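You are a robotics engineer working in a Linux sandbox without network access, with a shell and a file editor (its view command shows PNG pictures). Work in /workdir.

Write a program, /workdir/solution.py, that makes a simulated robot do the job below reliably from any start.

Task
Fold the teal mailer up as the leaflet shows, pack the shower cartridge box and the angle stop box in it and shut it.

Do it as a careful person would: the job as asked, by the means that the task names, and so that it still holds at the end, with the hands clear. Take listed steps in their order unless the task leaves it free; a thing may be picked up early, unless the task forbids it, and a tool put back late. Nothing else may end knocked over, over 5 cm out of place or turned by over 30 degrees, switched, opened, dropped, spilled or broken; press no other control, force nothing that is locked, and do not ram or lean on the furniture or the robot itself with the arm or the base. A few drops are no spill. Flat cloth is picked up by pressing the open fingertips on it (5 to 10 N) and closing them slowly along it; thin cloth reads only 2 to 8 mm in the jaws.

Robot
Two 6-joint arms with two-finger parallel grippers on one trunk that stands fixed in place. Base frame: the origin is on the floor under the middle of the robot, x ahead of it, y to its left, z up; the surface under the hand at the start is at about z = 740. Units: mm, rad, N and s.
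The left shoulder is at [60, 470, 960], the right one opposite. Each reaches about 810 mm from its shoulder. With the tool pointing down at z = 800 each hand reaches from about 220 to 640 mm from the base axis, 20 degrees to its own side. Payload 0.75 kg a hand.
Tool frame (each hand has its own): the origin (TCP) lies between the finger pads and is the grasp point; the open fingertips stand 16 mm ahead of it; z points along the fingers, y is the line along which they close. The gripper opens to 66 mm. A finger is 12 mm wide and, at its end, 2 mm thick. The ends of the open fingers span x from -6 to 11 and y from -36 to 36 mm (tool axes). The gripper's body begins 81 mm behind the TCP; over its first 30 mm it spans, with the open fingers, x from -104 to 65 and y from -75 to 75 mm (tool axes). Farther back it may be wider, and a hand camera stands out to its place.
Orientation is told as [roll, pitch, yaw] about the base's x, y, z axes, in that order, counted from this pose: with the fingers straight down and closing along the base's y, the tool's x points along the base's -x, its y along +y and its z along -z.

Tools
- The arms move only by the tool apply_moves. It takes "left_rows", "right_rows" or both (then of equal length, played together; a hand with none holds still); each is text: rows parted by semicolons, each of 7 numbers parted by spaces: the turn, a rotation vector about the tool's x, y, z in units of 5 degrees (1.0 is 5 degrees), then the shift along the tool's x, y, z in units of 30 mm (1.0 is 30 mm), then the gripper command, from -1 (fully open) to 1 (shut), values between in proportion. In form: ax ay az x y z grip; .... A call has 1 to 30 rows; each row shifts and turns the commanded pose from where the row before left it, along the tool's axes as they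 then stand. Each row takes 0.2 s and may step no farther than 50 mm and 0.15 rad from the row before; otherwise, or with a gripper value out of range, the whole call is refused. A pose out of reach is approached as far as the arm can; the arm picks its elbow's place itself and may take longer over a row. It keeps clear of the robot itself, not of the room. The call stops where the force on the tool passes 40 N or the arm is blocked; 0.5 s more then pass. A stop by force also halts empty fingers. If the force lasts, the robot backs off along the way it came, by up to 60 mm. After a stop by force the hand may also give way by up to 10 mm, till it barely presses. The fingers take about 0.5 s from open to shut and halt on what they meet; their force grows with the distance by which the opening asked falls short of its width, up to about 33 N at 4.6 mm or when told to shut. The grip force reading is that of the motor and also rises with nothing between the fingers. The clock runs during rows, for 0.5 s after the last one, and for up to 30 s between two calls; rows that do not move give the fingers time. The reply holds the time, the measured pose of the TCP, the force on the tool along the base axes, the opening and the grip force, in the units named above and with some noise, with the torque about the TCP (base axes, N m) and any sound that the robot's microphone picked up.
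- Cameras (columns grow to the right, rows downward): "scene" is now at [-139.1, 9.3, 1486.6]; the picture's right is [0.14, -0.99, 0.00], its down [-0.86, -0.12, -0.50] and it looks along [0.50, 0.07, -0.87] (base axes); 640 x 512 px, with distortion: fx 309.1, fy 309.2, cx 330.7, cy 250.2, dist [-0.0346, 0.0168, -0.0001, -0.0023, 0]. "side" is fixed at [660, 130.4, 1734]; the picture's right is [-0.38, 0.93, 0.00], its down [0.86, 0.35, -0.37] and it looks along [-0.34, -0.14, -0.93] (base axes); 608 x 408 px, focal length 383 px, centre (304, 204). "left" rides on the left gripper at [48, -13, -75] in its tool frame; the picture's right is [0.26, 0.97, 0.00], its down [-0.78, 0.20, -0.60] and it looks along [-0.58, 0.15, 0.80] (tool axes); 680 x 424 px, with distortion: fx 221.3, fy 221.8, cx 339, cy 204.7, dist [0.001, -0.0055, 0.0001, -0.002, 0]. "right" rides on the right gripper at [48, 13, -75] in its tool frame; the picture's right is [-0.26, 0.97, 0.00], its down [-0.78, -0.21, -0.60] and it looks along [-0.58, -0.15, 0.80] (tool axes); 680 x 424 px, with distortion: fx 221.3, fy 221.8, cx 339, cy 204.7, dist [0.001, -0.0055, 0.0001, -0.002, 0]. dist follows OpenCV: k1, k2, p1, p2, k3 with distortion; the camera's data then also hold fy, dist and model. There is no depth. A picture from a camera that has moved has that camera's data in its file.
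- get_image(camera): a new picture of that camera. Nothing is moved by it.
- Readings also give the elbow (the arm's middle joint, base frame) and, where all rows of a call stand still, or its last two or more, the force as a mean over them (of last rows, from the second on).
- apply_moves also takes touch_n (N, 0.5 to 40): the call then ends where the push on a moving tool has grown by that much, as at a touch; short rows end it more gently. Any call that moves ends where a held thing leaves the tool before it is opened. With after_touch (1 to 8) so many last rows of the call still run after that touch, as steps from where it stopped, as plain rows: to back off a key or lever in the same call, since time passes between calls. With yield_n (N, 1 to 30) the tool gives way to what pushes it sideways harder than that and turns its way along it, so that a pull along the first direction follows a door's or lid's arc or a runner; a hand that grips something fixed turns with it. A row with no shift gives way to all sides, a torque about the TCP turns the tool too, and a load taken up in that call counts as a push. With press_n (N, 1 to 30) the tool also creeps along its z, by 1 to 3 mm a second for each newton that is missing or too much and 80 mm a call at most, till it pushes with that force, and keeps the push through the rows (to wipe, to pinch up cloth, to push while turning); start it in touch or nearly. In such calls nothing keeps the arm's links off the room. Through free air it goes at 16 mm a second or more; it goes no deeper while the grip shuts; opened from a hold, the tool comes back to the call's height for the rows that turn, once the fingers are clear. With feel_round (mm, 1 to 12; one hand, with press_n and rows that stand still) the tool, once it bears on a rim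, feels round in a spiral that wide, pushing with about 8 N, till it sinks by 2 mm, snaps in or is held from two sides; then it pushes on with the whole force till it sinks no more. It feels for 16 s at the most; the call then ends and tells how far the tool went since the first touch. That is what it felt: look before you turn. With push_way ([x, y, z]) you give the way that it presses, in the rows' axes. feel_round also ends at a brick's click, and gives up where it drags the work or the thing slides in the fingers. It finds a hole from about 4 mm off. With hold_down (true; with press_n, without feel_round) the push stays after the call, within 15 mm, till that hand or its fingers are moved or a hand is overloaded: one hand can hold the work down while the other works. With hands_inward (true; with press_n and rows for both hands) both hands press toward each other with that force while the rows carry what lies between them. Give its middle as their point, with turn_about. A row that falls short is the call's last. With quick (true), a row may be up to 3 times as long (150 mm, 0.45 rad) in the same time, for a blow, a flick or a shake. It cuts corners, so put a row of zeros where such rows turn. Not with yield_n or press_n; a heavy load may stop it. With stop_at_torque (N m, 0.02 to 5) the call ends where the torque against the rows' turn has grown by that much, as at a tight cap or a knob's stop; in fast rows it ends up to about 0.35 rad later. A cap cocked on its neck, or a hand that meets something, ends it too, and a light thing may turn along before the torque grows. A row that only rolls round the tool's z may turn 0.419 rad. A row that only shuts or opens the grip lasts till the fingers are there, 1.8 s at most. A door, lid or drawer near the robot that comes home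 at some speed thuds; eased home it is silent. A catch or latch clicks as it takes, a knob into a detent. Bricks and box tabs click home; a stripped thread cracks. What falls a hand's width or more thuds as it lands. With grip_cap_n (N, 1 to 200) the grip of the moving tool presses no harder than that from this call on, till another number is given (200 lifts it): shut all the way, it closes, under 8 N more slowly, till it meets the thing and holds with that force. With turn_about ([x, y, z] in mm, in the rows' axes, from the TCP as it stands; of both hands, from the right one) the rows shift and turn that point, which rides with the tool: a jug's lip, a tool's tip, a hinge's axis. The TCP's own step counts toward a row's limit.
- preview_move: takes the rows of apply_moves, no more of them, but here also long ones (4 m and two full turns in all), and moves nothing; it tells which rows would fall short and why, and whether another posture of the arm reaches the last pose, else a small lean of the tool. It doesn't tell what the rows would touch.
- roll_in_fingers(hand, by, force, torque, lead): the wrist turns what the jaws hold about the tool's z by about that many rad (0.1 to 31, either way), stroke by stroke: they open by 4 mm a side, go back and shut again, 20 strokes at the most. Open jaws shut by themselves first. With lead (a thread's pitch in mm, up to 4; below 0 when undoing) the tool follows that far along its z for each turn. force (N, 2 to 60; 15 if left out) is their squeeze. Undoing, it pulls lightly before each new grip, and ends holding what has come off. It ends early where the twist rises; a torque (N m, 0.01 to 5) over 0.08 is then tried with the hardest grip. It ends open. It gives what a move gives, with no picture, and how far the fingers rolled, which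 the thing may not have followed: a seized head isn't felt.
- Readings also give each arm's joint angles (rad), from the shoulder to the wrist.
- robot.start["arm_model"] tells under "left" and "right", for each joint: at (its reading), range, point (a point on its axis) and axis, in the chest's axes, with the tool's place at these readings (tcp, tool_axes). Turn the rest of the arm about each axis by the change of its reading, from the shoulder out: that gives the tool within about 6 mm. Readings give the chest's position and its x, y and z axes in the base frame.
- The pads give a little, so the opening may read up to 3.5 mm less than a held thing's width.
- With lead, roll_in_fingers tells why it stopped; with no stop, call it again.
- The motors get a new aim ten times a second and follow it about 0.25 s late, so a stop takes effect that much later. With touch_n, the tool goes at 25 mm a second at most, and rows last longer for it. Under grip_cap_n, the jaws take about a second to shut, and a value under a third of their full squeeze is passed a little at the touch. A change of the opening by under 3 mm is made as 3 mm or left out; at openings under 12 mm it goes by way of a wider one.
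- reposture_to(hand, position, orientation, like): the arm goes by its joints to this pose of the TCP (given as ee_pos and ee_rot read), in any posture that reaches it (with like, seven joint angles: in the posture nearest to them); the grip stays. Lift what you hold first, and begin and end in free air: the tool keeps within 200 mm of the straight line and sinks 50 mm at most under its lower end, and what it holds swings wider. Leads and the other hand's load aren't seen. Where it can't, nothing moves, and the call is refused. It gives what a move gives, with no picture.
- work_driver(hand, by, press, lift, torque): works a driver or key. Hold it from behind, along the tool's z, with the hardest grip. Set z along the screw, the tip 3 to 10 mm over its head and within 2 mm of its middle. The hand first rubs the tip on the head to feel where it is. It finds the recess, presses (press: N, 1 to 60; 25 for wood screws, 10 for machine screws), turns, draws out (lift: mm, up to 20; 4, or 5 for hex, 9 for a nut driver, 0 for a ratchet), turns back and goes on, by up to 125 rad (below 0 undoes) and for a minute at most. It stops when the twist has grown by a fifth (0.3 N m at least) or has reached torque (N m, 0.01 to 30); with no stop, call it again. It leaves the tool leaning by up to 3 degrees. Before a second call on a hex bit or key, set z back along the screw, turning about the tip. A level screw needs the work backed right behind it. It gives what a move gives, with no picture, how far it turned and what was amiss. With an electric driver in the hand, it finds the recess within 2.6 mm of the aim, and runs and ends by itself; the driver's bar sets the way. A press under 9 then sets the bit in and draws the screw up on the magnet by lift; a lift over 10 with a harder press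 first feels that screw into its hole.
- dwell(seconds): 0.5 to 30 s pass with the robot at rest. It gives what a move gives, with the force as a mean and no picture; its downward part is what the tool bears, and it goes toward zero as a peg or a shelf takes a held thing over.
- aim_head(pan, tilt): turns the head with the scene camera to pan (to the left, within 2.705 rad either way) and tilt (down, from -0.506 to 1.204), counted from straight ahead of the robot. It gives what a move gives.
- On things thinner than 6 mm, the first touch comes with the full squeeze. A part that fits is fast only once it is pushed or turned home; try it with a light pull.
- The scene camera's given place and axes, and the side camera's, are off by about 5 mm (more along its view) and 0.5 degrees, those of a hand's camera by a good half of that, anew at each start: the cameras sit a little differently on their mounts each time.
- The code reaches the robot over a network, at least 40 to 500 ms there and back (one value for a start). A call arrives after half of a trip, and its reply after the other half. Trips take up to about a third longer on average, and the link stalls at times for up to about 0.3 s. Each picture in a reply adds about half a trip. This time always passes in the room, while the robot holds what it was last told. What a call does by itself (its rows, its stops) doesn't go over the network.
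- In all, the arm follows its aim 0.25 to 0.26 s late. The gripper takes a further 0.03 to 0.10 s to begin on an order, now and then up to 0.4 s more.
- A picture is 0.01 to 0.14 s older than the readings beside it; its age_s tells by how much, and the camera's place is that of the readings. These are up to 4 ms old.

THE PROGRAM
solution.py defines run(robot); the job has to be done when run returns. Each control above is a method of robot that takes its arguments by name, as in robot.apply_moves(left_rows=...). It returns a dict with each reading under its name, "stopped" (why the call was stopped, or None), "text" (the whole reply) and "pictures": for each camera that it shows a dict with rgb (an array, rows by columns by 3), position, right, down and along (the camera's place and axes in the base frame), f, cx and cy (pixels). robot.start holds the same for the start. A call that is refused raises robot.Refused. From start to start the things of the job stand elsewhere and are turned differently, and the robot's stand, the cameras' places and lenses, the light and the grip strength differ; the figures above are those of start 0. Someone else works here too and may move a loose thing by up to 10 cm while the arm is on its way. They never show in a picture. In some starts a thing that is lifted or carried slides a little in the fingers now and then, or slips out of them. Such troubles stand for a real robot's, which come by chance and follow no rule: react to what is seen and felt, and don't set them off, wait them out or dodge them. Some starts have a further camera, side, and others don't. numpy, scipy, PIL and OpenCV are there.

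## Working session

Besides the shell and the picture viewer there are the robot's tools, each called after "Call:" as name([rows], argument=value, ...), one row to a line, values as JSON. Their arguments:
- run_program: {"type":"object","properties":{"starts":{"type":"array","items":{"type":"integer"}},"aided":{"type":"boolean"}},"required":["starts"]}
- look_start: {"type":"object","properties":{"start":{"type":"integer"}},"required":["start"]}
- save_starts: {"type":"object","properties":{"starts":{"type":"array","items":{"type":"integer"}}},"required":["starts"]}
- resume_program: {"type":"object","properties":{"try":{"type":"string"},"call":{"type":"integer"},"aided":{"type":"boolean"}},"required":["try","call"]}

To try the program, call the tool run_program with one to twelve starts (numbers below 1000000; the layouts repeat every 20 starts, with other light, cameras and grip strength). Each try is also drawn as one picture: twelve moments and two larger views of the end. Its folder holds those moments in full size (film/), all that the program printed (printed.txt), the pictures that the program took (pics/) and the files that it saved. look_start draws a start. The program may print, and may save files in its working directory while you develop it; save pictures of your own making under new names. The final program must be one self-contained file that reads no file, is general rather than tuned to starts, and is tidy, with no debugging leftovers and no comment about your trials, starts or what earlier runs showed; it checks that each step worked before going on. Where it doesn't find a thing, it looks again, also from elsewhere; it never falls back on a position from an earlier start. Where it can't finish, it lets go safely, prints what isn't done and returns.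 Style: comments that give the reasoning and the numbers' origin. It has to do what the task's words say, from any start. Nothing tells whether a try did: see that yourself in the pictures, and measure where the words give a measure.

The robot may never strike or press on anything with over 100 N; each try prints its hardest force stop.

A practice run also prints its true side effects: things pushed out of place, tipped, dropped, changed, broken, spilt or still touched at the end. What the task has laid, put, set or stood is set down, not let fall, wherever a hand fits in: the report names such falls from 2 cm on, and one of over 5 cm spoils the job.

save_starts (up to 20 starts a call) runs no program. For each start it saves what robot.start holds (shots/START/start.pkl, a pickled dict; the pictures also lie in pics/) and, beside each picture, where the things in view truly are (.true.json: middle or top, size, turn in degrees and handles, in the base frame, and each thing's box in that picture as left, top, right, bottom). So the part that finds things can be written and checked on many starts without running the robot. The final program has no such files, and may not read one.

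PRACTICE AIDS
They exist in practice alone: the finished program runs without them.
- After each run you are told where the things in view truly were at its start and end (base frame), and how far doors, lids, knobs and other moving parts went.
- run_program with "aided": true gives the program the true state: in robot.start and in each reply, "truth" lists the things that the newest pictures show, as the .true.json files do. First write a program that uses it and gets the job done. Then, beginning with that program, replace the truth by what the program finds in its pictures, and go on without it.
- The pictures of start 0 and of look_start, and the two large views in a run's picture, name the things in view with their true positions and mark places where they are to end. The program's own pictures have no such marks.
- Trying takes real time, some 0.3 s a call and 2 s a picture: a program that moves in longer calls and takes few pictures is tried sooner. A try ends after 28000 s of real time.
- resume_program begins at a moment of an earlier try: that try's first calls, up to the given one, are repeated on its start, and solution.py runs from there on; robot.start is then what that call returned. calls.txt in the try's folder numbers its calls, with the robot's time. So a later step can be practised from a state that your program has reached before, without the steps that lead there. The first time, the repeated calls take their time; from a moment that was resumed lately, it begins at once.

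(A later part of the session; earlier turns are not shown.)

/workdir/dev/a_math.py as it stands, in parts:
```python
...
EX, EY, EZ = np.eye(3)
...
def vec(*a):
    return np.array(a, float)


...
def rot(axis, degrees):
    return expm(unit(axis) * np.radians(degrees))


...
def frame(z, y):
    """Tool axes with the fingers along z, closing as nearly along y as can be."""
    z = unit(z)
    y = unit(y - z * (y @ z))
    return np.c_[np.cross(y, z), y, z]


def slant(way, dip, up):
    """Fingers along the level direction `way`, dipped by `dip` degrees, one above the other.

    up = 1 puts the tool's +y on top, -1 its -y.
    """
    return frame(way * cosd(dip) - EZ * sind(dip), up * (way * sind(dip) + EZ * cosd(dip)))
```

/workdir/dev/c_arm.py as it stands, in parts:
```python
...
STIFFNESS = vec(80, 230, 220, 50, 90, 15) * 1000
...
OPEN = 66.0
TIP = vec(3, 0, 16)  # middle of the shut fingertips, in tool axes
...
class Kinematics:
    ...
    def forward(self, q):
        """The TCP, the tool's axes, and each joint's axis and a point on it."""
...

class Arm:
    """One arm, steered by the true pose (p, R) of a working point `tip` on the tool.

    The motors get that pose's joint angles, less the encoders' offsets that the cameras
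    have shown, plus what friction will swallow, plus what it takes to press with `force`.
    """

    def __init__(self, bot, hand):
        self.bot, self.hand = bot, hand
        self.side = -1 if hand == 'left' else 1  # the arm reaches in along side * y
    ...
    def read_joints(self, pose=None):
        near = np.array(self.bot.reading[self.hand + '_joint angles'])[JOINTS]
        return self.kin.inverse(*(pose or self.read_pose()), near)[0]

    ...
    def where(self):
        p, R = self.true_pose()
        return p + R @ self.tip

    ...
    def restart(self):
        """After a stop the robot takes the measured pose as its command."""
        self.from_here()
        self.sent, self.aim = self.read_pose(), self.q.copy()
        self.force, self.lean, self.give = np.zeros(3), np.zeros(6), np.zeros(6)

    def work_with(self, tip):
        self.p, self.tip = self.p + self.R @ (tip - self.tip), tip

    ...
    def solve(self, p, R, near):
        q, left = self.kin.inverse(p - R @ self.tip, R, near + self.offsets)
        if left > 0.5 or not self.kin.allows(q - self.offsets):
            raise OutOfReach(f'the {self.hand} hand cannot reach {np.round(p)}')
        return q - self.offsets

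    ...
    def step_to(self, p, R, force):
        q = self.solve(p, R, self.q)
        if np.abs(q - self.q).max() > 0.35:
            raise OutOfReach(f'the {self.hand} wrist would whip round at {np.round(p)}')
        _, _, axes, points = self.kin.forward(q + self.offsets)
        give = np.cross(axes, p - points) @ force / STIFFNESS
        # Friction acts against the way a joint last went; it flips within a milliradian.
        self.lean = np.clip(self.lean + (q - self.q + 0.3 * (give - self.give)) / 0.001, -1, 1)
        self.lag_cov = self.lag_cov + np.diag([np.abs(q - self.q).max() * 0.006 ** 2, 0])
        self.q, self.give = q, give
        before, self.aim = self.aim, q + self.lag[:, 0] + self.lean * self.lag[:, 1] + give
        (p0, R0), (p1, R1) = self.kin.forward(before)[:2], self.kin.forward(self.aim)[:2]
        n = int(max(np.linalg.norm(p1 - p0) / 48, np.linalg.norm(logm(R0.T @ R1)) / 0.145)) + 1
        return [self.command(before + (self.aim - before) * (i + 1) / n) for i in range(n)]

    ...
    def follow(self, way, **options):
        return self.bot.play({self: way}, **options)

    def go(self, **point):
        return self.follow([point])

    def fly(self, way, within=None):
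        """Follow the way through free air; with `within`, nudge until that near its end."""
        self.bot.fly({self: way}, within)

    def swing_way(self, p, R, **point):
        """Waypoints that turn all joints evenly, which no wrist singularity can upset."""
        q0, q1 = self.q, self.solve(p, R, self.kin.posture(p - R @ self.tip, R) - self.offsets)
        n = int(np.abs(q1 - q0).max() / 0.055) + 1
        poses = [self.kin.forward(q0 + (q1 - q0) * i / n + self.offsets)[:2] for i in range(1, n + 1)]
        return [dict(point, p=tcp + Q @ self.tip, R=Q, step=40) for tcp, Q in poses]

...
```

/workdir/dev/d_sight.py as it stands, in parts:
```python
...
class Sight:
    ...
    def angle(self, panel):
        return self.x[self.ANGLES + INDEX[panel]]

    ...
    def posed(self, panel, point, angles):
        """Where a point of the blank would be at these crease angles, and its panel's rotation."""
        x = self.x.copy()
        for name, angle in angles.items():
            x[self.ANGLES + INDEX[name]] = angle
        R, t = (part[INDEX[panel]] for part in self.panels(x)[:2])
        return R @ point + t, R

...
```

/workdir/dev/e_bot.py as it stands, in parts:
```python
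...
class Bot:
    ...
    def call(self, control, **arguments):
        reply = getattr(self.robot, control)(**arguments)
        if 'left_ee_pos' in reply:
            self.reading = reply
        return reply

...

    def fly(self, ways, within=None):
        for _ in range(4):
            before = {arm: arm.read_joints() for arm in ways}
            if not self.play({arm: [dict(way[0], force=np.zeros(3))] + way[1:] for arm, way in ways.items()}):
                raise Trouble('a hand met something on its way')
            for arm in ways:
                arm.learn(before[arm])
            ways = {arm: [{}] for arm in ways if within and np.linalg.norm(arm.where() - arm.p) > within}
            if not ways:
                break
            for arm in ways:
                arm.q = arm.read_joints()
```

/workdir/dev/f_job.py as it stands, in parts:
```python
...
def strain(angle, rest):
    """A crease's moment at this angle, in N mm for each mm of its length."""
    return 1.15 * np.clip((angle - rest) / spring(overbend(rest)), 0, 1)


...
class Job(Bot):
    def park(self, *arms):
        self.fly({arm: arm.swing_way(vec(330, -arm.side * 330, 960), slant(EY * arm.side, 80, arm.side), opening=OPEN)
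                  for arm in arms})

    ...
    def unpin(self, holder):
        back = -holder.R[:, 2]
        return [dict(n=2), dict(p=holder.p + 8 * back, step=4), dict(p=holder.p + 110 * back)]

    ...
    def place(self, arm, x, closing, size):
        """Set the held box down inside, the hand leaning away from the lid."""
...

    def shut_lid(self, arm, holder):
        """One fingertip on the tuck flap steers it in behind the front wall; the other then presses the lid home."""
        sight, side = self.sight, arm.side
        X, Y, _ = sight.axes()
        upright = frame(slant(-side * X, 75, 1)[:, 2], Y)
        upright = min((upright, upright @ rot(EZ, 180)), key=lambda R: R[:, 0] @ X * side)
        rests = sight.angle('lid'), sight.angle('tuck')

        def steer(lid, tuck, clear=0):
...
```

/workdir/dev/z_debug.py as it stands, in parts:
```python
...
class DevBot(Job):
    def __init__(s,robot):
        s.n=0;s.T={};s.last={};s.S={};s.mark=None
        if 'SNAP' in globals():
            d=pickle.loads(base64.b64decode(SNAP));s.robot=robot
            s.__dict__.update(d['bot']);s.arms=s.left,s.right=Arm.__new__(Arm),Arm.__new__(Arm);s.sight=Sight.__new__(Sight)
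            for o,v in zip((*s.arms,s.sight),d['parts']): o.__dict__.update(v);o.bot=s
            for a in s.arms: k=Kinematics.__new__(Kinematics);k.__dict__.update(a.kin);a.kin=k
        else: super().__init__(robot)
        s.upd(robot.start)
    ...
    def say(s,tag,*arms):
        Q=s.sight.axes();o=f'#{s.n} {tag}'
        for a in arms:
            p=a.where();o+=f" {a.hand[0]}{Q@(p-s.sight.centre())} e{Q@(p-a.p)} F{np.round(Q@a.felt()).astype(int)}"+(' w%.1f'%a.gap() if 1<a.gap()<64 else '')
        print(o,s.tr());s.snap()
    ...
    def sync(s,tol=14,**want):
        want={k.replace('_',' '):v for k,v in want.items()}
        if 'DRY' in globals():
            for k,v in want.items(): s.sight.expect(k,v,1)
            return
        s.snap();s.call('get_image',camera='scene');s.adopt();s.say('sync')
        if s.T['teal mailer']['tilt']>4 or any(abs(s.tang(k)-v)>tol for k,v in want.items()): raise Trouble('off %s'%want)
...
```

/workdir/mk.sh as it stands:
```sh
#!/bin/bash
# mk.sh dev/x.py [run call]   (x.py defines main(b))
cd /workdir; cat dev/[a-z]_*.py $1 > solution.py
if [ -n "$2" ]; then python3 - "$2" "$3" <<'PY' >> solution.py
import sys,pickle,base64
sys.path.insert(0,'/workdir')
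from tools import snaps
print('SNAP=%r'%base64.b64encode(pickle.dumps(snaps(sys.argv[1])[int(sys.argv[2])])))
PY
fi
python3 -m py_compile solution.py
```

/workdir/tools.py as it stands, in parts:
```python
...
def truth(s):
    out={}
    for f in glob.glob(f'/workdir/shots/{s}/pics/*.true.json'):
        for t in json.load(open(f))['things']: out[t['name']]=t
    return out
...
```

```bash
cd /workdir && python3 - <<'E'
import json
from tools import *
for k,t in truth(5).items():
    if 'mailer' in k: print(json.dumps(t)[:600])
E
```

```text
{"name": "teal mailer", "centre": [402.0, -22.0, 741.0], "size": [186.0, 103.0, 3.0], "yaw": -88.0, "tilt": 0, "foot_top_z": [740.0, 743.0], "box": [152, 49, 298, 161]}
{"name": "teal mailer inside", "top": [406.0, -22.0, 743.0], "size": [142.0, 76.0], "yaw": -88.0}
{"name": "teal mailer right inner wall", "centre": [407.0, -198.0, 741.0], "handles": [[408.0, -215.0, 741.0]], "moves": "turns", "axis": [-1.0, -0.03, 0.0], "pivot": [406.0, -173.0, 741.0], "now": 0.0, "shut_open": [90.0, 0.0], "box": [60, 28, 124, 118]}
{"name": "teal mailer left front ear", "centre": [323.0, 88.0, 741.0], "handles": [[326.0, 105.0, 741.0]], "moves": "turns", "axis": [1.0, 0.03, 0.0], "pivot": [322.0, 65.0, 741.0], "now": -0.0, "shut_open": [90.0, 0.0], "box": [296, 51, 335, 99]}
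{"name": "teal mailer right wall top", "centre": [406.0, -170.0, 741.0], "moves": "turns", "axis": [-1.0, -0.03, 0.0], "pivot": [406.0, -166.0, 741.0], "now": -0.0, "shut_open": [90.0, 0.0], "box": [102, 39, 128, 118]}
{"name": "teal mailer right outer wall", "centre": [405.0, -141.0, 741.0], "moves": "turns", "axis": [-1.0, -0.03, 0.0], "pivot": [405.0, -116.0, 741.0], "now": -0.0, "shut_open": [90.0, 0.0], "box": [107, 35, 166, 129]}
{"name": "teal mailer right front ear", "centre": [330.0, -137.0, 741.0], "handles": [[334.0, -154.0, 741.0]], "moves": "turns", "axis": [-1.0, -0.03, 0.0], "pivot": [327.0, -114.0, 741.0], "now": -0.0, "shut_open": [90.0, 0.0], "box": [106, -4, 155, 48]}
{"name": "teal mailer left wall top", "centre": [398.0, 126.0, 741.0], "moves": "turns", "axis": [1.0, 0.03, 0.0], "pivot": [398.0, 122.0, 741.0], "now": -0.0, "shut_open": [90.0, 0.0], "box": [318, 106, 338, 167]}
{"name": "teal mailer left inner wall", "centre": [397.0, 154.0, 741.0], "handles": [[396.0, 171.0, 741.0]], "moves": "turns", "axis": [1.0, 0.03, 0.0], "pivot": [398.0, 129.0, 741.0], "now": 0.0, "shut_open": [90.0, 0.0], "box": [322, 107, 370, 174]}
{"name": "teal mailer left outer wall", "centre": [398.0, 97.0, 741.0], "moves": "turns", "axis": [1.0, 0.03, 0.0], "pivot": [399.0, 71.0, 741.0], "now": -0.0, "shut_open": [90.0, 0.0], "box": [288, 92, 334, 169]}
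{"name": "teal mailer right back ear", "centre": [481.0, -132.0, 741.0], "handles": [[477.0, -150.0, 741.0]], "moves": "turns", "axis": [-1.0, -0.03, 0.0], "pivot": [482.0, -110.0, 741.0], "now": 0.0, "shut_open": [90.0, 0.0], "box": [134, 124, 159, 130]}
{"name": "teal mailer front wall", "centre": [325.0, -24.0, 741.0], "moves": "turns", "axis": [-0.03, 1.0, 0.0], "pivot": [350.0, -24.0, 741.0], "now": 0.0, "shut_open": [90.0, 0.0], "box": [146, -1, 302, 93]}
{"name": "teal mailer left back ear", "centre": [474.0, 92.0, 741.0], "handles": [[470.0, 109.0, 741.0]], "moves": "turns", "axis": [1.0, 0.03, 0.0], "pivot": [477.0, 70.0, 741.0], "now": 0.0, "shut_open": [90.0, 0.0], "box": [282, 162, 313, 188]}
{"name": "teal mailer right lid wing", "centre": [558.0, -118.0, 741.0], "handles": [[569.0, -133.0, 741.0]], "moves": "turns", "axis": [-1.0, -0.03, 0.0], "pivot": [555.0, -100.0, 741.0], "now": 0.0, "shut_open": [90.0, 0.0]}
```

```bash
cd /workdir && python3 - <<'E'
import json,glob
from tools import *
for s in (0,5,7):
  for k,t in truth(s).items():
    if 'lid' in k or 'tuck' in k or 'leaflet' in k: print(s,json.dumps(t)[:500])
E
cat runs/048*/calls.txt | tail -8 | cut -c1-300; cat sheet.py; ls runs/*/pics | grep -c png; ls runs/00[2-8]*/pics | head -60
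```

```text
5 {"name": "teal mailer right lid wing", "centre": [558.0, -118.0, 741.0], "handles": [[569.0, -133.0, 741.0]], "moves": "turns", "axis": [-1.0, -0.03, 0.0], "pivot": [555.0, -100.0, 741.0], "now": 0.0, "shut_open": [90.0, 0.0]}
7 {"name": "teal mailer right lid wing", "centre": [340.0, 144.0, 741.0], "handles": [[329.0, 160.0, 741.0]], "moves": "turns", "axis": [1.0, -0.03, 0.0], "pivot": [342.0, 126.0, 741.0], "now": 0.0, "shut_open": [90.0, 0.0], "box": [282, -4, 328, 92]}
7 {"name": "teal mailer left lid wing", "centre": [334.0, -56.0, 741.0], "handles": [[323.0, -72.0, 741.0]], "moves": "turns", "axis": [-1.0, 0.03, 0.0], "pivot": [337.0, -38.0, 741.0], "now": 0.0, "shut_open": [90.0, 0.0], "box": [68, -37, 138, 56]}
7 {"name": "teal mailer lid", "centre": [338.0, 44.0, 741.0], "moves": "turns", "axis": [0.03, 1.0, 0.0], "pivot": [388.0, 43.0, 741.0], "now": -0.0, "shut_open": [90.0, 0.0], "box": [113, -40, 292, 94]}
7 {"name": "teal mailer tuck flap", "centre": [266.0, 46.0, 741.0], "handles": [[252.0, 46.0, 741.0]], "moves": "turns", "axis": [0.03, 1.0, 0.0], "pivot": [288.0, 45.0, 741.0], "now": -0.0, "shut_open": [90.0, 0.0], "box": [206, -40, 289, -14]}
390 1165.3 s apply_moves
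391 1167.3 s apply_moves
392 1168.8 s apply_moves
393 1171.0 s apply_moves
394 1173.6 s apply_moves
395 1180.5 s apply_moves
396 1183.1 s apply_moves
397 1183.3 s get_image
#!/usr/bin/env python3
"""sheet.py out cols scale files...   (hand pictures are turned upright)"""
import sys
from PIL import Image,ImageDraw
cols=int(sys.argv[1]);sc=float(sys.argv[2]);fs=sys.argv[3:]
ims=[]
for f in fs:
    crop=None
    if '@' in f: f,c=f.split('@');crop=tuple(map(int,c.split(',')))
    im=Image.open(f).convert('RGB')
    if f.endswith(('_left.png','_right.png')): im=im.rotate(180)
    if crop: im=im.crop(crop)
    im=im.resize((int(im.width*sc),int(im.height*sc)),Image.BICUBIC)
    ImageDraw.Draw(im).text((3,3),f.split('/')[-1],fill=(255,255,0));ims.append(im)
w=max(i.width for i in ims);h=max(i.height for i in ims)
W=Image.new('RGB',(w*cols,h*((len(ims)+cols-1)//cols)))
for k,i in enumerate(ims): W.paste(i,(w*(k%cols),h*(k//cols)))
W.save('/workdir/pics/s.png')
455
runs/002_start0/pics:
000_left.json
000_left.png
000_right.json
000_right.png
000_scene.json
000_scene.png
000_side.json
000_side.png
017_left.json
017_left.png
019_left.json
019_left.png
022_left.json
022_left.png
024_left.json
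024_left.png
026_left.json
026_left.png
028_left.json
028_left.png
032_left.json
032_left.png
034_left.json
034_left.png
038_scene.json
038_scene.png
039_side.json
039_side.png

runs/003_start6/pics:
000_left.json
000_left.png
000_right.json
000_right.png
000_scene.json
000_scene.png
000_side.json
000_side.png
015_right.json
015_right.png
016_side.json
016_side.png
017_scene.json
017_scene.png
029_right.json
029_right.png
040_right.json
040_right.png
041_side.json
041_side.png

runs/004_start6/pics:
000_left.json
000_left.png
000_right.json
000_right.png
000_scene.json
000_scene.png
000_side.json
```

View /workdir/pics/mos.png

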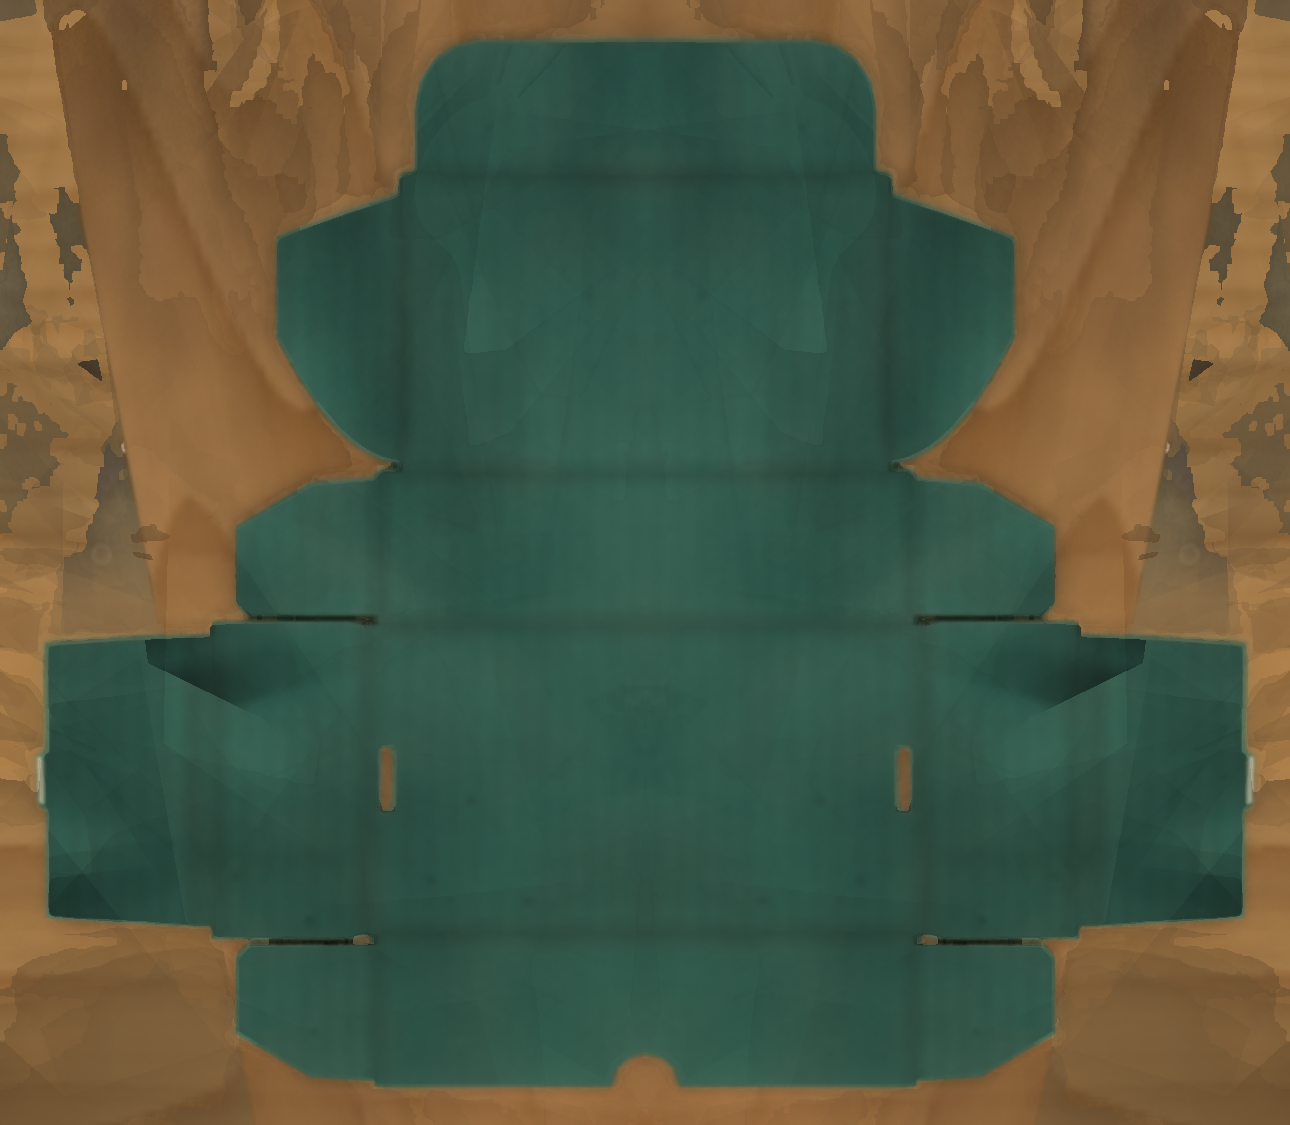

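```bash
cd /workdir && cp dev/f_job.py old/f_job_049.py && python3 - <<'E'
import re
s=open('dev/f_job.py').read()
i=s.index('    def shut_lid(')
s=s[:i]+'''    def over_lid(self, arm):
        """Tool axes for work on the lid: nearly upright, closing across the creases, the bulky side outward."""
        X, Y, _ = self.sight.axes()
        R = frame(slant(-arm.side * X, 78, 1)[:, 2], Y)
        return min((R, R @ rot(EZ, 180)), key=lambda R: R[:, 0] @ X * arm.side)

    def push_lid(self, arm, top, push, hold):
        """Push the lid down to `top` with the shut fingertips and hold it there."""
        sight, side = self.sight, arm.side
        R, rest = self.over_lid(arm), sight.angle('lid')

        def touch(angle, clear=0):
            # While the lid is steep, its top edge meets the fingers' flank, 7 mm out from their tips.
            p, Q = sight.posed('lid', vec(side * 15, 186, -clear - np.interp(angle, (0, 20, 80), (7, 3, 1.2))), {'lid': angle})
            return dict(p=p, force=Q[:, 2] * push * np.clip((angle - rest) / 15, 0, 1))

        arm.work_with(TIP)
        first = touch(rest, 10)['p']
        arm.fly(arm.swing_way(first + 80 * EZ, R, opening=0))
        arm.fly([dict(p=first)], within=2)
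        for part in np.array_split(np.linspace(rest, top, 30), 4):
            arm.follow([touch(angle) for angle in part])
            self.say('lid %.0f' % part[-1], arm)
        arm.insist(1.5, 8)
        self.say('insisted', arm)
        self.call('dwell', seconds=hold)
        arm.follow([dict(touch(angle), force=0 * EZ) for angle in np.linspace(top, 30 if top < 90 else 80, 12)])
        arm.fly([dict(p=arm.p + 70 * EZ)])
        self.say('off')

    def steer_tuck(self, arm, bend=111):
        """Take the corner of lid and tuck flap between the fingertips and lead the flap in behind the front wall."""
        sight, side = self.sight, arm.side
        X, Y, _ = sight.axes()
        upright, rests = self.over_lid(arm), (sight.angle('lid'), sight.angle('tuck'))

        def straddle(lid, tuck, clear=0):
            angles = {'lid': lid, 'tuck': tuck}
            a, A = sight.posed('lid', vec(side * 15, 162, 0), angles)
            b, B = sight.posed('tuck', vec(side * 15, 229, 0), angles)
            R = rot(X, np.degrees(np.arctan2((a - b) @ EZ, (a - b) @ Y))) @ upright
            return dict(p=(a + b) / 2 - (1.2 + clear) * R[:, 2], R=R, opening=min(np.linalg.norm(a - b), OPEN),
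                        force=A[:, 2] * 2 * (lid > rests[0]) + B[:, 2] * 4 * strain(tuck, rests[1]))

        arm.work_with(TIP)
        first = straddle(*rests, 10)
        arm.fly(arm.swing_way(first['p'] + 40 * EZ, first['R'], opening=first['opening']))
        arm.fly([dict(p=first['p'])], within=2)
        stages = [rests, (52, rests[1] + 5), (53, 80), (54, 98), (56, bend), (61, bend), (66, bend), (72, bend - 2)]
        for a, b in zip(stages, stages[1:]):
            arm.follow([straddle(*angles) for angles in np.linspace(a, b, 6)[1:]], grip_cap_n=200)
            self.say('steer %s' % np.array(b), arm)
            if not arm.insist(1.5, 6):
                self.say('insisted', arm)
        arm.follow([dict(straddle(72, 95, 6), force=0 * EZ, n=3)])
        arm.fly([dict(p=arm.p - 60 * arm.R[:, 2])])
        self.say('off')
'''
open('dev/f_job.py','w').write(s)
s=open('dev/c_arm.py').read()
s=s.replace('''        give = np.cross(axes, p - points) @ force / STIFFNESS
''','''        give = np.cross(axes, p - points) @ (force + self.extra * force.any()) / STIFFNESS
''')
s=s.replace('''        self.force, self.lean, self.give = np.zeros(3), np.zeros(6), np.zeros(6)
''','''        self.force, self.extra, self.lean, self.give = np.zeros(3), np.zeros(3), np.zeros(6), np.zeros(6)
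''')
s=s.replace('''class Arm:
    """One arm''','''class Arm:
    """One arm''')
s=s.replace('''    def swing_way(''','''    def insist(self, within, most):
        """In touch: push on, by up to `most` N more than planned, till the tip is that near its place."""
        for _ in range(3):
            short = self.p - self.where()
            if np.linalg.norm(short) < within:
                return True
            self.q = self.read_joints()
            _, _, axes, points = self.kin.forward(self.q + self.offsets)
            levers = np.cross(axes, self.p - points)
            extra = self.extra + 0.7 * np.linalg.solve(levers.T @ (levers / STIFFNESS[:, None]), short)
            self.extra = extra / max(1, np.linalg.norm(extra) / most)
            self.follow([{}])
        return np.linalg.norm(self.p - self.where()) < within

    def swing_way(''')
open('dev/c_arm.py','w').write(s)
s=open('dev/e_bot.py').read()
s=s.replace('''    def fly(self, ways, within=None):
''','''    def fly(self, ways, within=None):
        for arm in ways:
            arm.extra = np.zeros(3)
''')
open('dev/e_bot.py','w').write(s)
s=open('dev/z_debug.py').read()
s=s.replace("for a in s.arms: k=","for a in s.arms: a.__dict__.setdefault('extra',np.zeros(3));k=")
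open('dev/z_debug.py','w').write(s)
E
cat > dev/x18.py <<'E'
def main(b):
    S=b.sight;L,R=b.arms
    b.S['verbose']=0
    R.go(force=-18*EZ,n=2);b.sync()
    b.push_lid(L,82,3,30)
    b.sync(lid=43)
    b.steer_tuck(L)
    b.sync(tol=25,lid=72,tuck=100)
    b.push_lid(L,92,5,30)
    b.sync(tol=60,lid=90,tuck=90)
    R.fly(b.unpin(R))
    b.park(L,R);b.sync()
    for i in range(3):
        b.call('dwell',seconds=30);b.sync();print(b.truth())
E
./mk.sh dev/x18.py 047 366 && python3 dry.py 5
```

```text
dry ok ['END 403 ir=84 fel=89 rr=95 or=89 fer=89 rl=95 il=84 ol=90 ber=89 front=90 bel=89 wr=88 back=90 wl=88 lid=1 tuck=49 M=(348 -21 741 y-94 t0)']   ** CLOSE 372 ['main:1305', 'push_lid:1188'] {'left tuck': 4}
   ** CLOSE 373 ['main:1305', 'push_lid:1188'] {'left tuck': 4}
   ** CLOSE 374 ['main:1305', 'push_lid:1188'] {'left tuck': -12}
   ** CLOSE 376 ['main:1305', 'push_lid:1193'] {'left tuck': -10}
   ** CLOSE 377 ['main:1305', 'push_lid:1194'] {'left finger in flight tuck': 5}
   ** CLOSE 385 ['main:1307', 'steer_tuck:1217'] {'left tuck': 6}
   ** CLOSE 386 ['main:1307', 'steer_tuck:1217'] {'left tuck': 5}
   ** CLOSE 388 ['main:1307', 'steer_tuck:1222'] {'left finger in flight lid': 6, 'left finger in flight tuck': 7}
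   ** CLOSE 398 ['main:1311'] {'right finger in flight rim right': 10}
```

Call:
resume_program(try="047_start5", call=366, aided=true)

```text
start 5: the program ran to its end; ended at 1187 s after 44 calls; force stops 0; side effects: return box right roll is still touched; picture: runs/050_start5/film.png
truly, at the start (base frame, mm): teal mailer middle [402.0, -22.0, 741.0], turned -88.0 degrees; shower cartridge box middle [488.0, 238.0, 757.0], turned -36.0 degrees; teal mailer inside top [406.0, -22.0, 743.0], turned -88.0 degrees; angle stop box middle [405.0, -358.0, 756.0], turned 173.0 degrees; teal mailer right inner wall middle [407.0, -198.0, 741.0], turned to 0.0 degrees (shut 90.0, open 0.0); teal mailer left front ear middle [323.0, 88.0, 741.0], turned to -0.0 degrees (shut 90.0, open 0.0); teal mailer right wall top middle [406.0, -170.0, 741.0], turned to -0.0 degrees (shut 90.0, open 0.0); teal mailer right outer wall middle [405.0, -141.0, 741.0], turned to -0.0 degrees (shut 90.0, open 0.0); teal mailer right front ear middle [330.0, -137.0, 741.0], turned to -0.0 degrees (shut 90.0, open 0.0); teal mailer left wall top middle [398.0, 126.0, 741.0], turned to -0.0 degrees (shut 90.0, open 0.0); teal mailer left inner wall middle [397.0, 154.0, 741.0], turned to 0.0 degrees (shut 90.0, open 0.0); teal mailer left outer wall middle [398.0, 97.0, 741.0], turned to -0.0 degrees (shut 90.0, open 0.0); teal mailer right back ear middle [481.0, -132.0, 741.0], turned to 0.0 degrees (shut 90.0, open 0.0); teal mailer front wall middle [325.0, -24.0, 741.0], turned to 0.0 degrees (shut 90.0, open 0.0); teal mailer left back ear middle [474.0, 92.0, 741.0], turned to 0.0 degrees (shut 90.0, open 0.0); teal mailer right lid wing middle [558.0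, -118.0, 741.0], turned to 0.0 degrees (shut 90.0, open 0.0)
truly, at the end (base frame, mm): teal mailer middle [350.0, -21.0, 741.0], turned -95.0 degrees; shower cartridge box middle [358.0, 19.0, 760.0], turned 86.0 degrees; teal mailer inside top [354.0, -22.0, 743.0], turned -95.0 degrees; angle stop box middle [350.0, -65.0, 759.0], turned -3.0 degrees; teal mailer right wall top middle [342.0, -111.0, 792.0], turned to 94.8 degrees (shut 90.0, open 0.0); teal mailer right lid wing middle [344.0, -104.0, 813.0], turned to 88.5 degrees (shut 90.0, open 0.0); teal mailer right outer wall middle [342.0, -115.0, 767.0], turned to 89.5 degrees (shut 90.0, open 0.0); teal mailer right inner wall middle [342.0, -107.0, 767.0], turned to 84.3 degrees (shut 90.0, open 0.0); teal mailer tuck flap middle [306.0, -18.0, 852.0], turned to 58.6 degrees (shut 90.0, open 0.0); teal mailer right front ear middle [313.0, -109.0, 766.0], turned to 89.4 degrees (shut 90.0, open 0.0); teal mailer lid middle [364.0, -23.0, 826.0], turned to 48.2 degrees (shut 90.0, open 0.0); teal mailer left lid wing middle [358.0, 61.0, 813.0], turned to 87.8 degrees (shut 90.0, open 0.0); teal mailer left wall top middle [358.0, 69.0, 792.0], turned to 94.8 degrees (shut 90.0, open 0.0); teal mailer front wall middle [298.0, -17.0, 767.0], turned to 89.6 degrees (shut 90.0, open 0.0); teal mailer back wall middle [401.0, -26.0, 767.0], turned to 90.1 degrees (shut 90.0, open 0.0); teal mailer left front ear middle [328.0, 71.0, 766.0], turned to 89.4 degrees (shut 90.0, open 0.0)
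truly, parts that move: teal mailer right inner wall turns from 90 (shut) to 0 (open) degrees: 0 at the start, 0 to 84.3 on the way, 84.3 at the end; teal mailer left front ear turns from 90 (shut) to 0 (open) degrees: -0 at the start, -0 to 89.4 on the way, 89.4 at the end; teal mailer right wall top turns from 90 (shut) to 0 (open) degrees: -0 at the start, -0 to 94.9 on the way, 94.8 at the end; teal mailer right outer wall turns from 90 (shut) to 0 (open) degrees: -0 at the start, -0 to 89.5 on the way, 89.5 at the end; teal mailer right front ear turns from 90 (shut) to 0 (open) degrees: -0 at the start, -0 to 89.4 on the way, 89.4 at the end; teal mailer left wall top turns from 90 (shut) to 0 (open) degrees: -0 at the start, -0 to 94.9 on the way, 94.8 at the end; teal mailer left inner wall turns from 90 (shut) to 0 (open) degrees: 0 at the start, 0 to 84.4 on the way, 84.4 at the end; teal mailer left outer wall turns from 90 (shut) to 0 (open) degrees: -0 at the start, -0 to 89.5 on the way, 89.5 at the end
#368 sync M=(348 -21 742 y-94 t0)
#375 lid 21 l[-16.7  24.2 125.6] e[-1.7 -2.7 -6.7] F[ 7  8 -1] back=92 lid=21 M=(348 -21 741 y-94 t0)
#376 lid 43 l[-18.5  -2.  111.6] e[-3.5 -0.2 -4.9] F[6 7 1] or=90 lid=43
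#377 lid 63 l[-18.9 -19.   91.2] e[-3.9  1.4 -3.2] F[5 6 0] or=89 lid=61
#378 lid 82 l[-19.2 -29.   64.5] e[-4.2  1.3 -3. ] F[0 1 4] lid=81
#381 insisted l[-14.3 -32.1  66.2] e[ 0.7 -1.9 -1.3] F[-1  0  2] 
#384 off or=90 back=91 lid=48
#385 sync 
#388 steer [52.  53.9] l[-16.4 -27.1  94.5] e[-1.2 -1.7 -4.3] F[7 7 0] w62.9 lid=57
#391 insisted l[-15.4 -26.5  97.8] e[-0.2 -1.2 -1. ] F[ 2  3 -2] w63.0 lid=54
#392 steer [53 80] l[-15.5 -24.6  91.2] e[-0.3 -1.1 -1. ] F[5 2 0] w54.6 or=89 lid=56 tuck=68
#393 steer [54 98] l[-15.8 -20.8  88.7] e[-0.5  0.2  0.5] F[6 1 0] w47.0 lid=58 tuck=87
#394 steer [ 56 111] l[-16.2 -17.5  87.1] e[-0.9  1.9  2.5] F[ 5 -1  2] w42.4 or=90 lid=59 tuck=100 M=(349 -21 741 y-95 t0)
#397 steer [ 61 111] l[-16.3 -20.3  78.2] e[-1.   1.6 -0.1] F[ 3 -1  1] w42.4 lid=65
#400 steer [ 66 111] l[-15.2 -21.8  78.2] e[0.  2.1 6.3] F[ 3 -2  4] w42.2 lid=66 tuck=98 M=(350 -21 741 y-95 t0)
#403 insisted l[-14.  -22.7  75.5] e[1.2 1.2 3.6] F[-6 -6  8] w42.4 or=89 tuck=97
#404 steer [ 72 109] l[-12.5 -22.5  73.9] e[2.8 3.5 9.9] F[-6 -7 18] w43.2 or=90 front=91 tuck=100
#407 insisted l[-12.4 -22.4  73.7] e[2.8 3.6 9.7] F[-2 -5 16] w43.2 
#409 off front=90 back=90 lid=48 tuck=59
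#410 sync 
TROUBLE off {'lid': 72, 'tuck': 100}
END 410 ir=84 fel=89 rr=95 or=90 fer=89 rl=95 il=84 ol=90 ber=89 front=90 bel=89 wr=88 back=90 wl=88 lid=48 tuck=59 M=(350 -21 741 y-95 t0)
```

```bash
cd /workdir && cat > dev/x18.py <<'E'
def main(b):
    S=b.sight;L,R=b.arms
    b.S['verbose']=0
    b.steer_tuck(L,121)
    b.sync(tol=15,lid=72,tuck=100)
    b.push_lid(L,92,5,30)
    b.sync(tol=60,lid=90,tuck=90)
    R.fly(b.unpin(R))
    b.park(L,R);b.sync()
    for i in range(3):
        b.call('dwell',seconds=30);b.sync();print(b.truth())
E
sed -i 's/(53, 80), (54, 98), (56, bend)/(52, 80), (52, 100), (54, bend)/' dev/f_job.py
./mk.sh dev/x18.py 050 385 && python3 dry.py 5 2>&1 | grep -v "tuck\|lid'"
```

```text
   ** CLOSE 406 ['main:1308'] {'right finger in flight outer right': 10, 'right finger in flight rim right': 11}
```

Call:
resume_program(try="050_start5", call=385, aided=true)

```text
start 5: the program ran to its end; ended at 1345 s after 47 calls; force stops 0; side effects: none; picture: runs/051_start5/film.png
truly, at the start (base frame, mm): teal mailer middle [402.0, -22.0, 741.0], turned -88.0 degrees; shower cartridge box middle [488.0, 238.0, 757.0], turned -36.0 degrees; teal mailer inside top [406.0, -22.0, 743.0], turned -88.0 degrees; angle stop box middle [405.0, -358.0, 756.0], turned 173.0 degrees; teal mailer right inner wall middle [407.0, -198.0, 741.0], turned to 0.0 degrees (shut 90.0, open 0.0); teal mailer left front ear middle [323.0, 88.0, 741.0], turned to -0.0 degrees (shut 90.0, open 0.0); teal mailer right wall top middle [406.0, -170.0, 741.0], turned to -0.0 degrees (shut 90.0, open 0.0); teal mailer right outer wall middle [405.0, -141.0, 741.0], turned to -0.0 degrees (shut 90.0, open 0.0); teal mailer right front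 ear middle [330.0, -137.0, 741.0], turned to -0.0 degrees (shut 90.0, open 0.0); teal mailer left wall top middle [398.0, 126.0, 741.0], turned to -0.0 degrees (shut 90.0, open 0.0); teal mailer left inner wall middle [397.0, 154.0, 741.0], turned to 0.0 degrees (shut 90.0, open 0.0); teal mailer left outer wall middle [398.0, 97.0, 741.0], turned to -0.0 degrees (shut 90.0, open 0.0); teal mailer right back ear middle [481.0, -132.0, 741.0], turned to 0.0 degrees (shut 90.0, open 0.0); teal mailer front wall middle [325.0, -24.0, 741.0], turned to 0.0 degrees (shut 90.0, open 0.0); teal mailer left back ear middle [474.0, 92.0, 741.0], turned to 0.0 degrees (shut 90.0, open 0.0); teal mailer right lid wing middle [558.0, -118.0, 741.0], turned to 0.0 degrees (shut 90.0, open 0.0)
truly, at the end (base frame, mm): teal mailer middle [350.0, -21.0, 741.0], turned -95.0 degrees; shower cartridge box middle [358.0, 19.0, 760.0], turned 86.0 degrees; teal mailer inside top [354.0, -22.0, 743.0], turned -95.0 degrees; angle stop box middle [350.0, -65.0, 759.0], turned -4.0 degrees; teal mailer right wall top middle [342.0, -111.0, 792.0], turned to 94.9 degrees (shut 90.0, open 0.0); teal mailer right outer wall middle [342.0, -114.0, 767.0], turned to 89.5 degrees (shut 90.0, open 0.0); teal mailer right lid wing middle [343.0, -103.0, 772.0], turned to 88.7 degrees (shut 90.0, open 0.0); teal mailer right inner wall middle [342.0, -107.0, 767.0], turned to 84.3 degrees (shut 90.0, open 0.0); teal mailer right front ear middle [313.0, -108.0, 766.0], turned to 89.4 degrees (shut 90.0, open 0.0); teal mailer left wall top middle [358.0, 69.0, 792.0], turned to 94.8 degrees (shut 90.0, open 0.0); teal mailer left outer wall middle [358.0, 72.0, 767.0], turned to 89.5 degrees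 (shut 90.0, open 0.0); teal mailer left inner wall middle [357.0, 65.0, 767.0], turned to 84.4 degrees (shut 90.0, open 0.0); teal mailer left lid wing middle [358.0, 61.0, 772.0], turned to 88.7 degrees (shut 90.0, open 0.0); turned post middle [430.0, -635.0, 805.0], turned -90.0 degrees; teal mailer lid middle [351.0, -21.0, 790.0], turned to 91.5 degrees (shut 90.0, open 0.0); ball finial middle [310.0, -640.0, 762.0], turned -90.0 degrees
truly, parts that move: teal mailer right inner wall turns from 90 (shut) to 0 (open) degrees: 0 at the start, 0 to 84.3 on the way, 84.3 at the end; teal mailer left front ear turns from 90 (shut) to 0 (open) degrees: -0 at the start, -0 to 89.4 on the way, 89.4 at the end; teal mailer right wall top turns from 90 (shut) to 0 (open) degrees: -0 at the start, -0 to 94.9 on the way, 94.9 at the end; teal mailer right outer wall turns from 90 (shut) to 0 (open) degrees: -0 at the start, -0 to 89.5 on the way, 89.5 at the end; teal mailer right front ear turns from 90 (shut) to 0 (open) degrees: -0 at the start, -0 to 89.4 on the way, 89.4 at the end; teal mailer left wall top turns from 90 (shut) to 0 (open) degrees: -0 at the start, -0 to 94.9 on the way, 94.8 at the end; teal mailer left inner wall turns from 90 (shut) to 0 (open) degrees: 0 at the start, 0 to 84.4 on the way, 84.4 at the end; teal mailer left outer wall turns from 90 (shut) to 0 (open) degrees: -0 at the start, -0 to 89.5 on the way, 89.5 at the end
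#388 steer [52.  53.9] l[-16.6 -27.1  93.8] e[-1.4 -1.8 -5. ] F[6 6 0] w62.9 lid=57
#392 steer [52 80] l[-14.9 -22.9  94.4] e[ 0.3 -0.1  1. ] F[6 4 0] w54.7 or=89 lid=54 tuck=69
#393 steer [ 52 100] l[-15.2 -17.6  92.8] e[0.  1.7 2.4] F[6 1 1] w46.4 lid=55 tuck=90 M=(349 -21 741 y-94 t0)
#396 steer [ 54 121] l[-15.4 -14.4  90.1] e[-0.1  1.6  3.7] F[ 4 -2  2] w37.4 lid=56 tuck=109
#400 steer [ 61 121] l[-15.5 -18.   78.6] e[-0.2  1.6  0.5] F[6 1 0] w37.4 lid=65 tuck=111 M=(349 -21 741 y-95 t0)
#402 steer [ 66 121] l[-15.6 -20.5  72.6] e[-0.3  1.1  0.8] F[6 0 1] w37.4 lid=69 tuck=109
#403 steer [ 72 119] l[-15.7 -22.   65.9] e[-0.4  1.7  1.7] F[ 0 -3  4] w37.3 or=90 lid=74 M=(350 -21 741 y-95 t0)
#406 insisted l[-16.  -21.7  64.1] e[-0.8  2.  -0. ] F[ 1 -1  2] w37.4 or=89 lid=76
#408 off or=90 front=89 back=89 lid=73 tuck=99
#409 sync 
#412 lid 78 l[-16.7 -27.3  73. ] e[-1.7  0.7 -1.6] F[-2 -1  2] or=89 lid=78 tuck=98
#413 lid 83 l[-17.1 -29.6  64.3] e[-2.1  0.1 -2.9] F[0 1 4] or=90 lid=83 tuck=95
#414 lid 87 l[-17.7 -31.1  55.1] e[-2.7 -0.5 -5.5] F[0 1 4] wr=89 wl=89 lid=89 tuck=91
#415 lid 92 l[-17.8 -31.7  50.3] e[-2.8 -0.7 -3.7] F[-1 -1  7] lid=92 tuck=88
#418 insisted l[-14.3 -31.3  52.6] e[ 0.7 -0.3 -1.3] F[ 1  0 -1] 
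#421 off back=91
#422 sync 
#426 sync 
#428 sync 
{'inner right': 84.3, 'front ear left': 89.4, 'rim right': 94.9, 'outer right': 89.5, 'front ear right': 89.4, 'rim left': 94.8, 'inner left': 84.4, 'outer left': 89.5, 'back ear right': 89.4, 'front': 89.4, 'back ear left': 89.4, 'wing right': 88.7, 'back': 90.8, 'wing left': 88.7, 'lid': 91.5, 'tuck': 88.0}
#430 sync 
{'inner right': 84.3, 'front ear left': 89.4, 'rim right': 94.9, 'outer right': 89.5, 'front ear right': 89.4, 'rim left': 94.8, 'inner left': 84.4, 'outer left': 89.5, 'back ear right': 89.4, 'front': 89.4, 'back ear left': 89.4, 'wing right': 88.7, 'back': 90.8, 'wing left': 88.7, 'lid': 91.5, 'tuck': 88.0}
#432 sync 
{'inner right': 84.3, 'front ear left': 89.4, 'rim right': 94.9, 'outer right': 89.5, 'front ear right': 89.4, 'rim left': 94.8, 'inner left': 84.4, 'outer left': 89.5, 'back ear right': 89.4, 'front': 89.4, 'back ear left': 89.4, 'wing right': 88.7, 'back': 90.8, 'wing left': 88.7, 'lid': 91.5, 'tuck': 88.0}
END 432 ir=84 fel=89 rr=95 or=90 fer=89 rl=95 il=84 ol=90 ber=89 front=89 bel=89 wr=89 back=91 wl=89 lid=92 tuck=88 M=(350 -21 741 y-95 t0)
```

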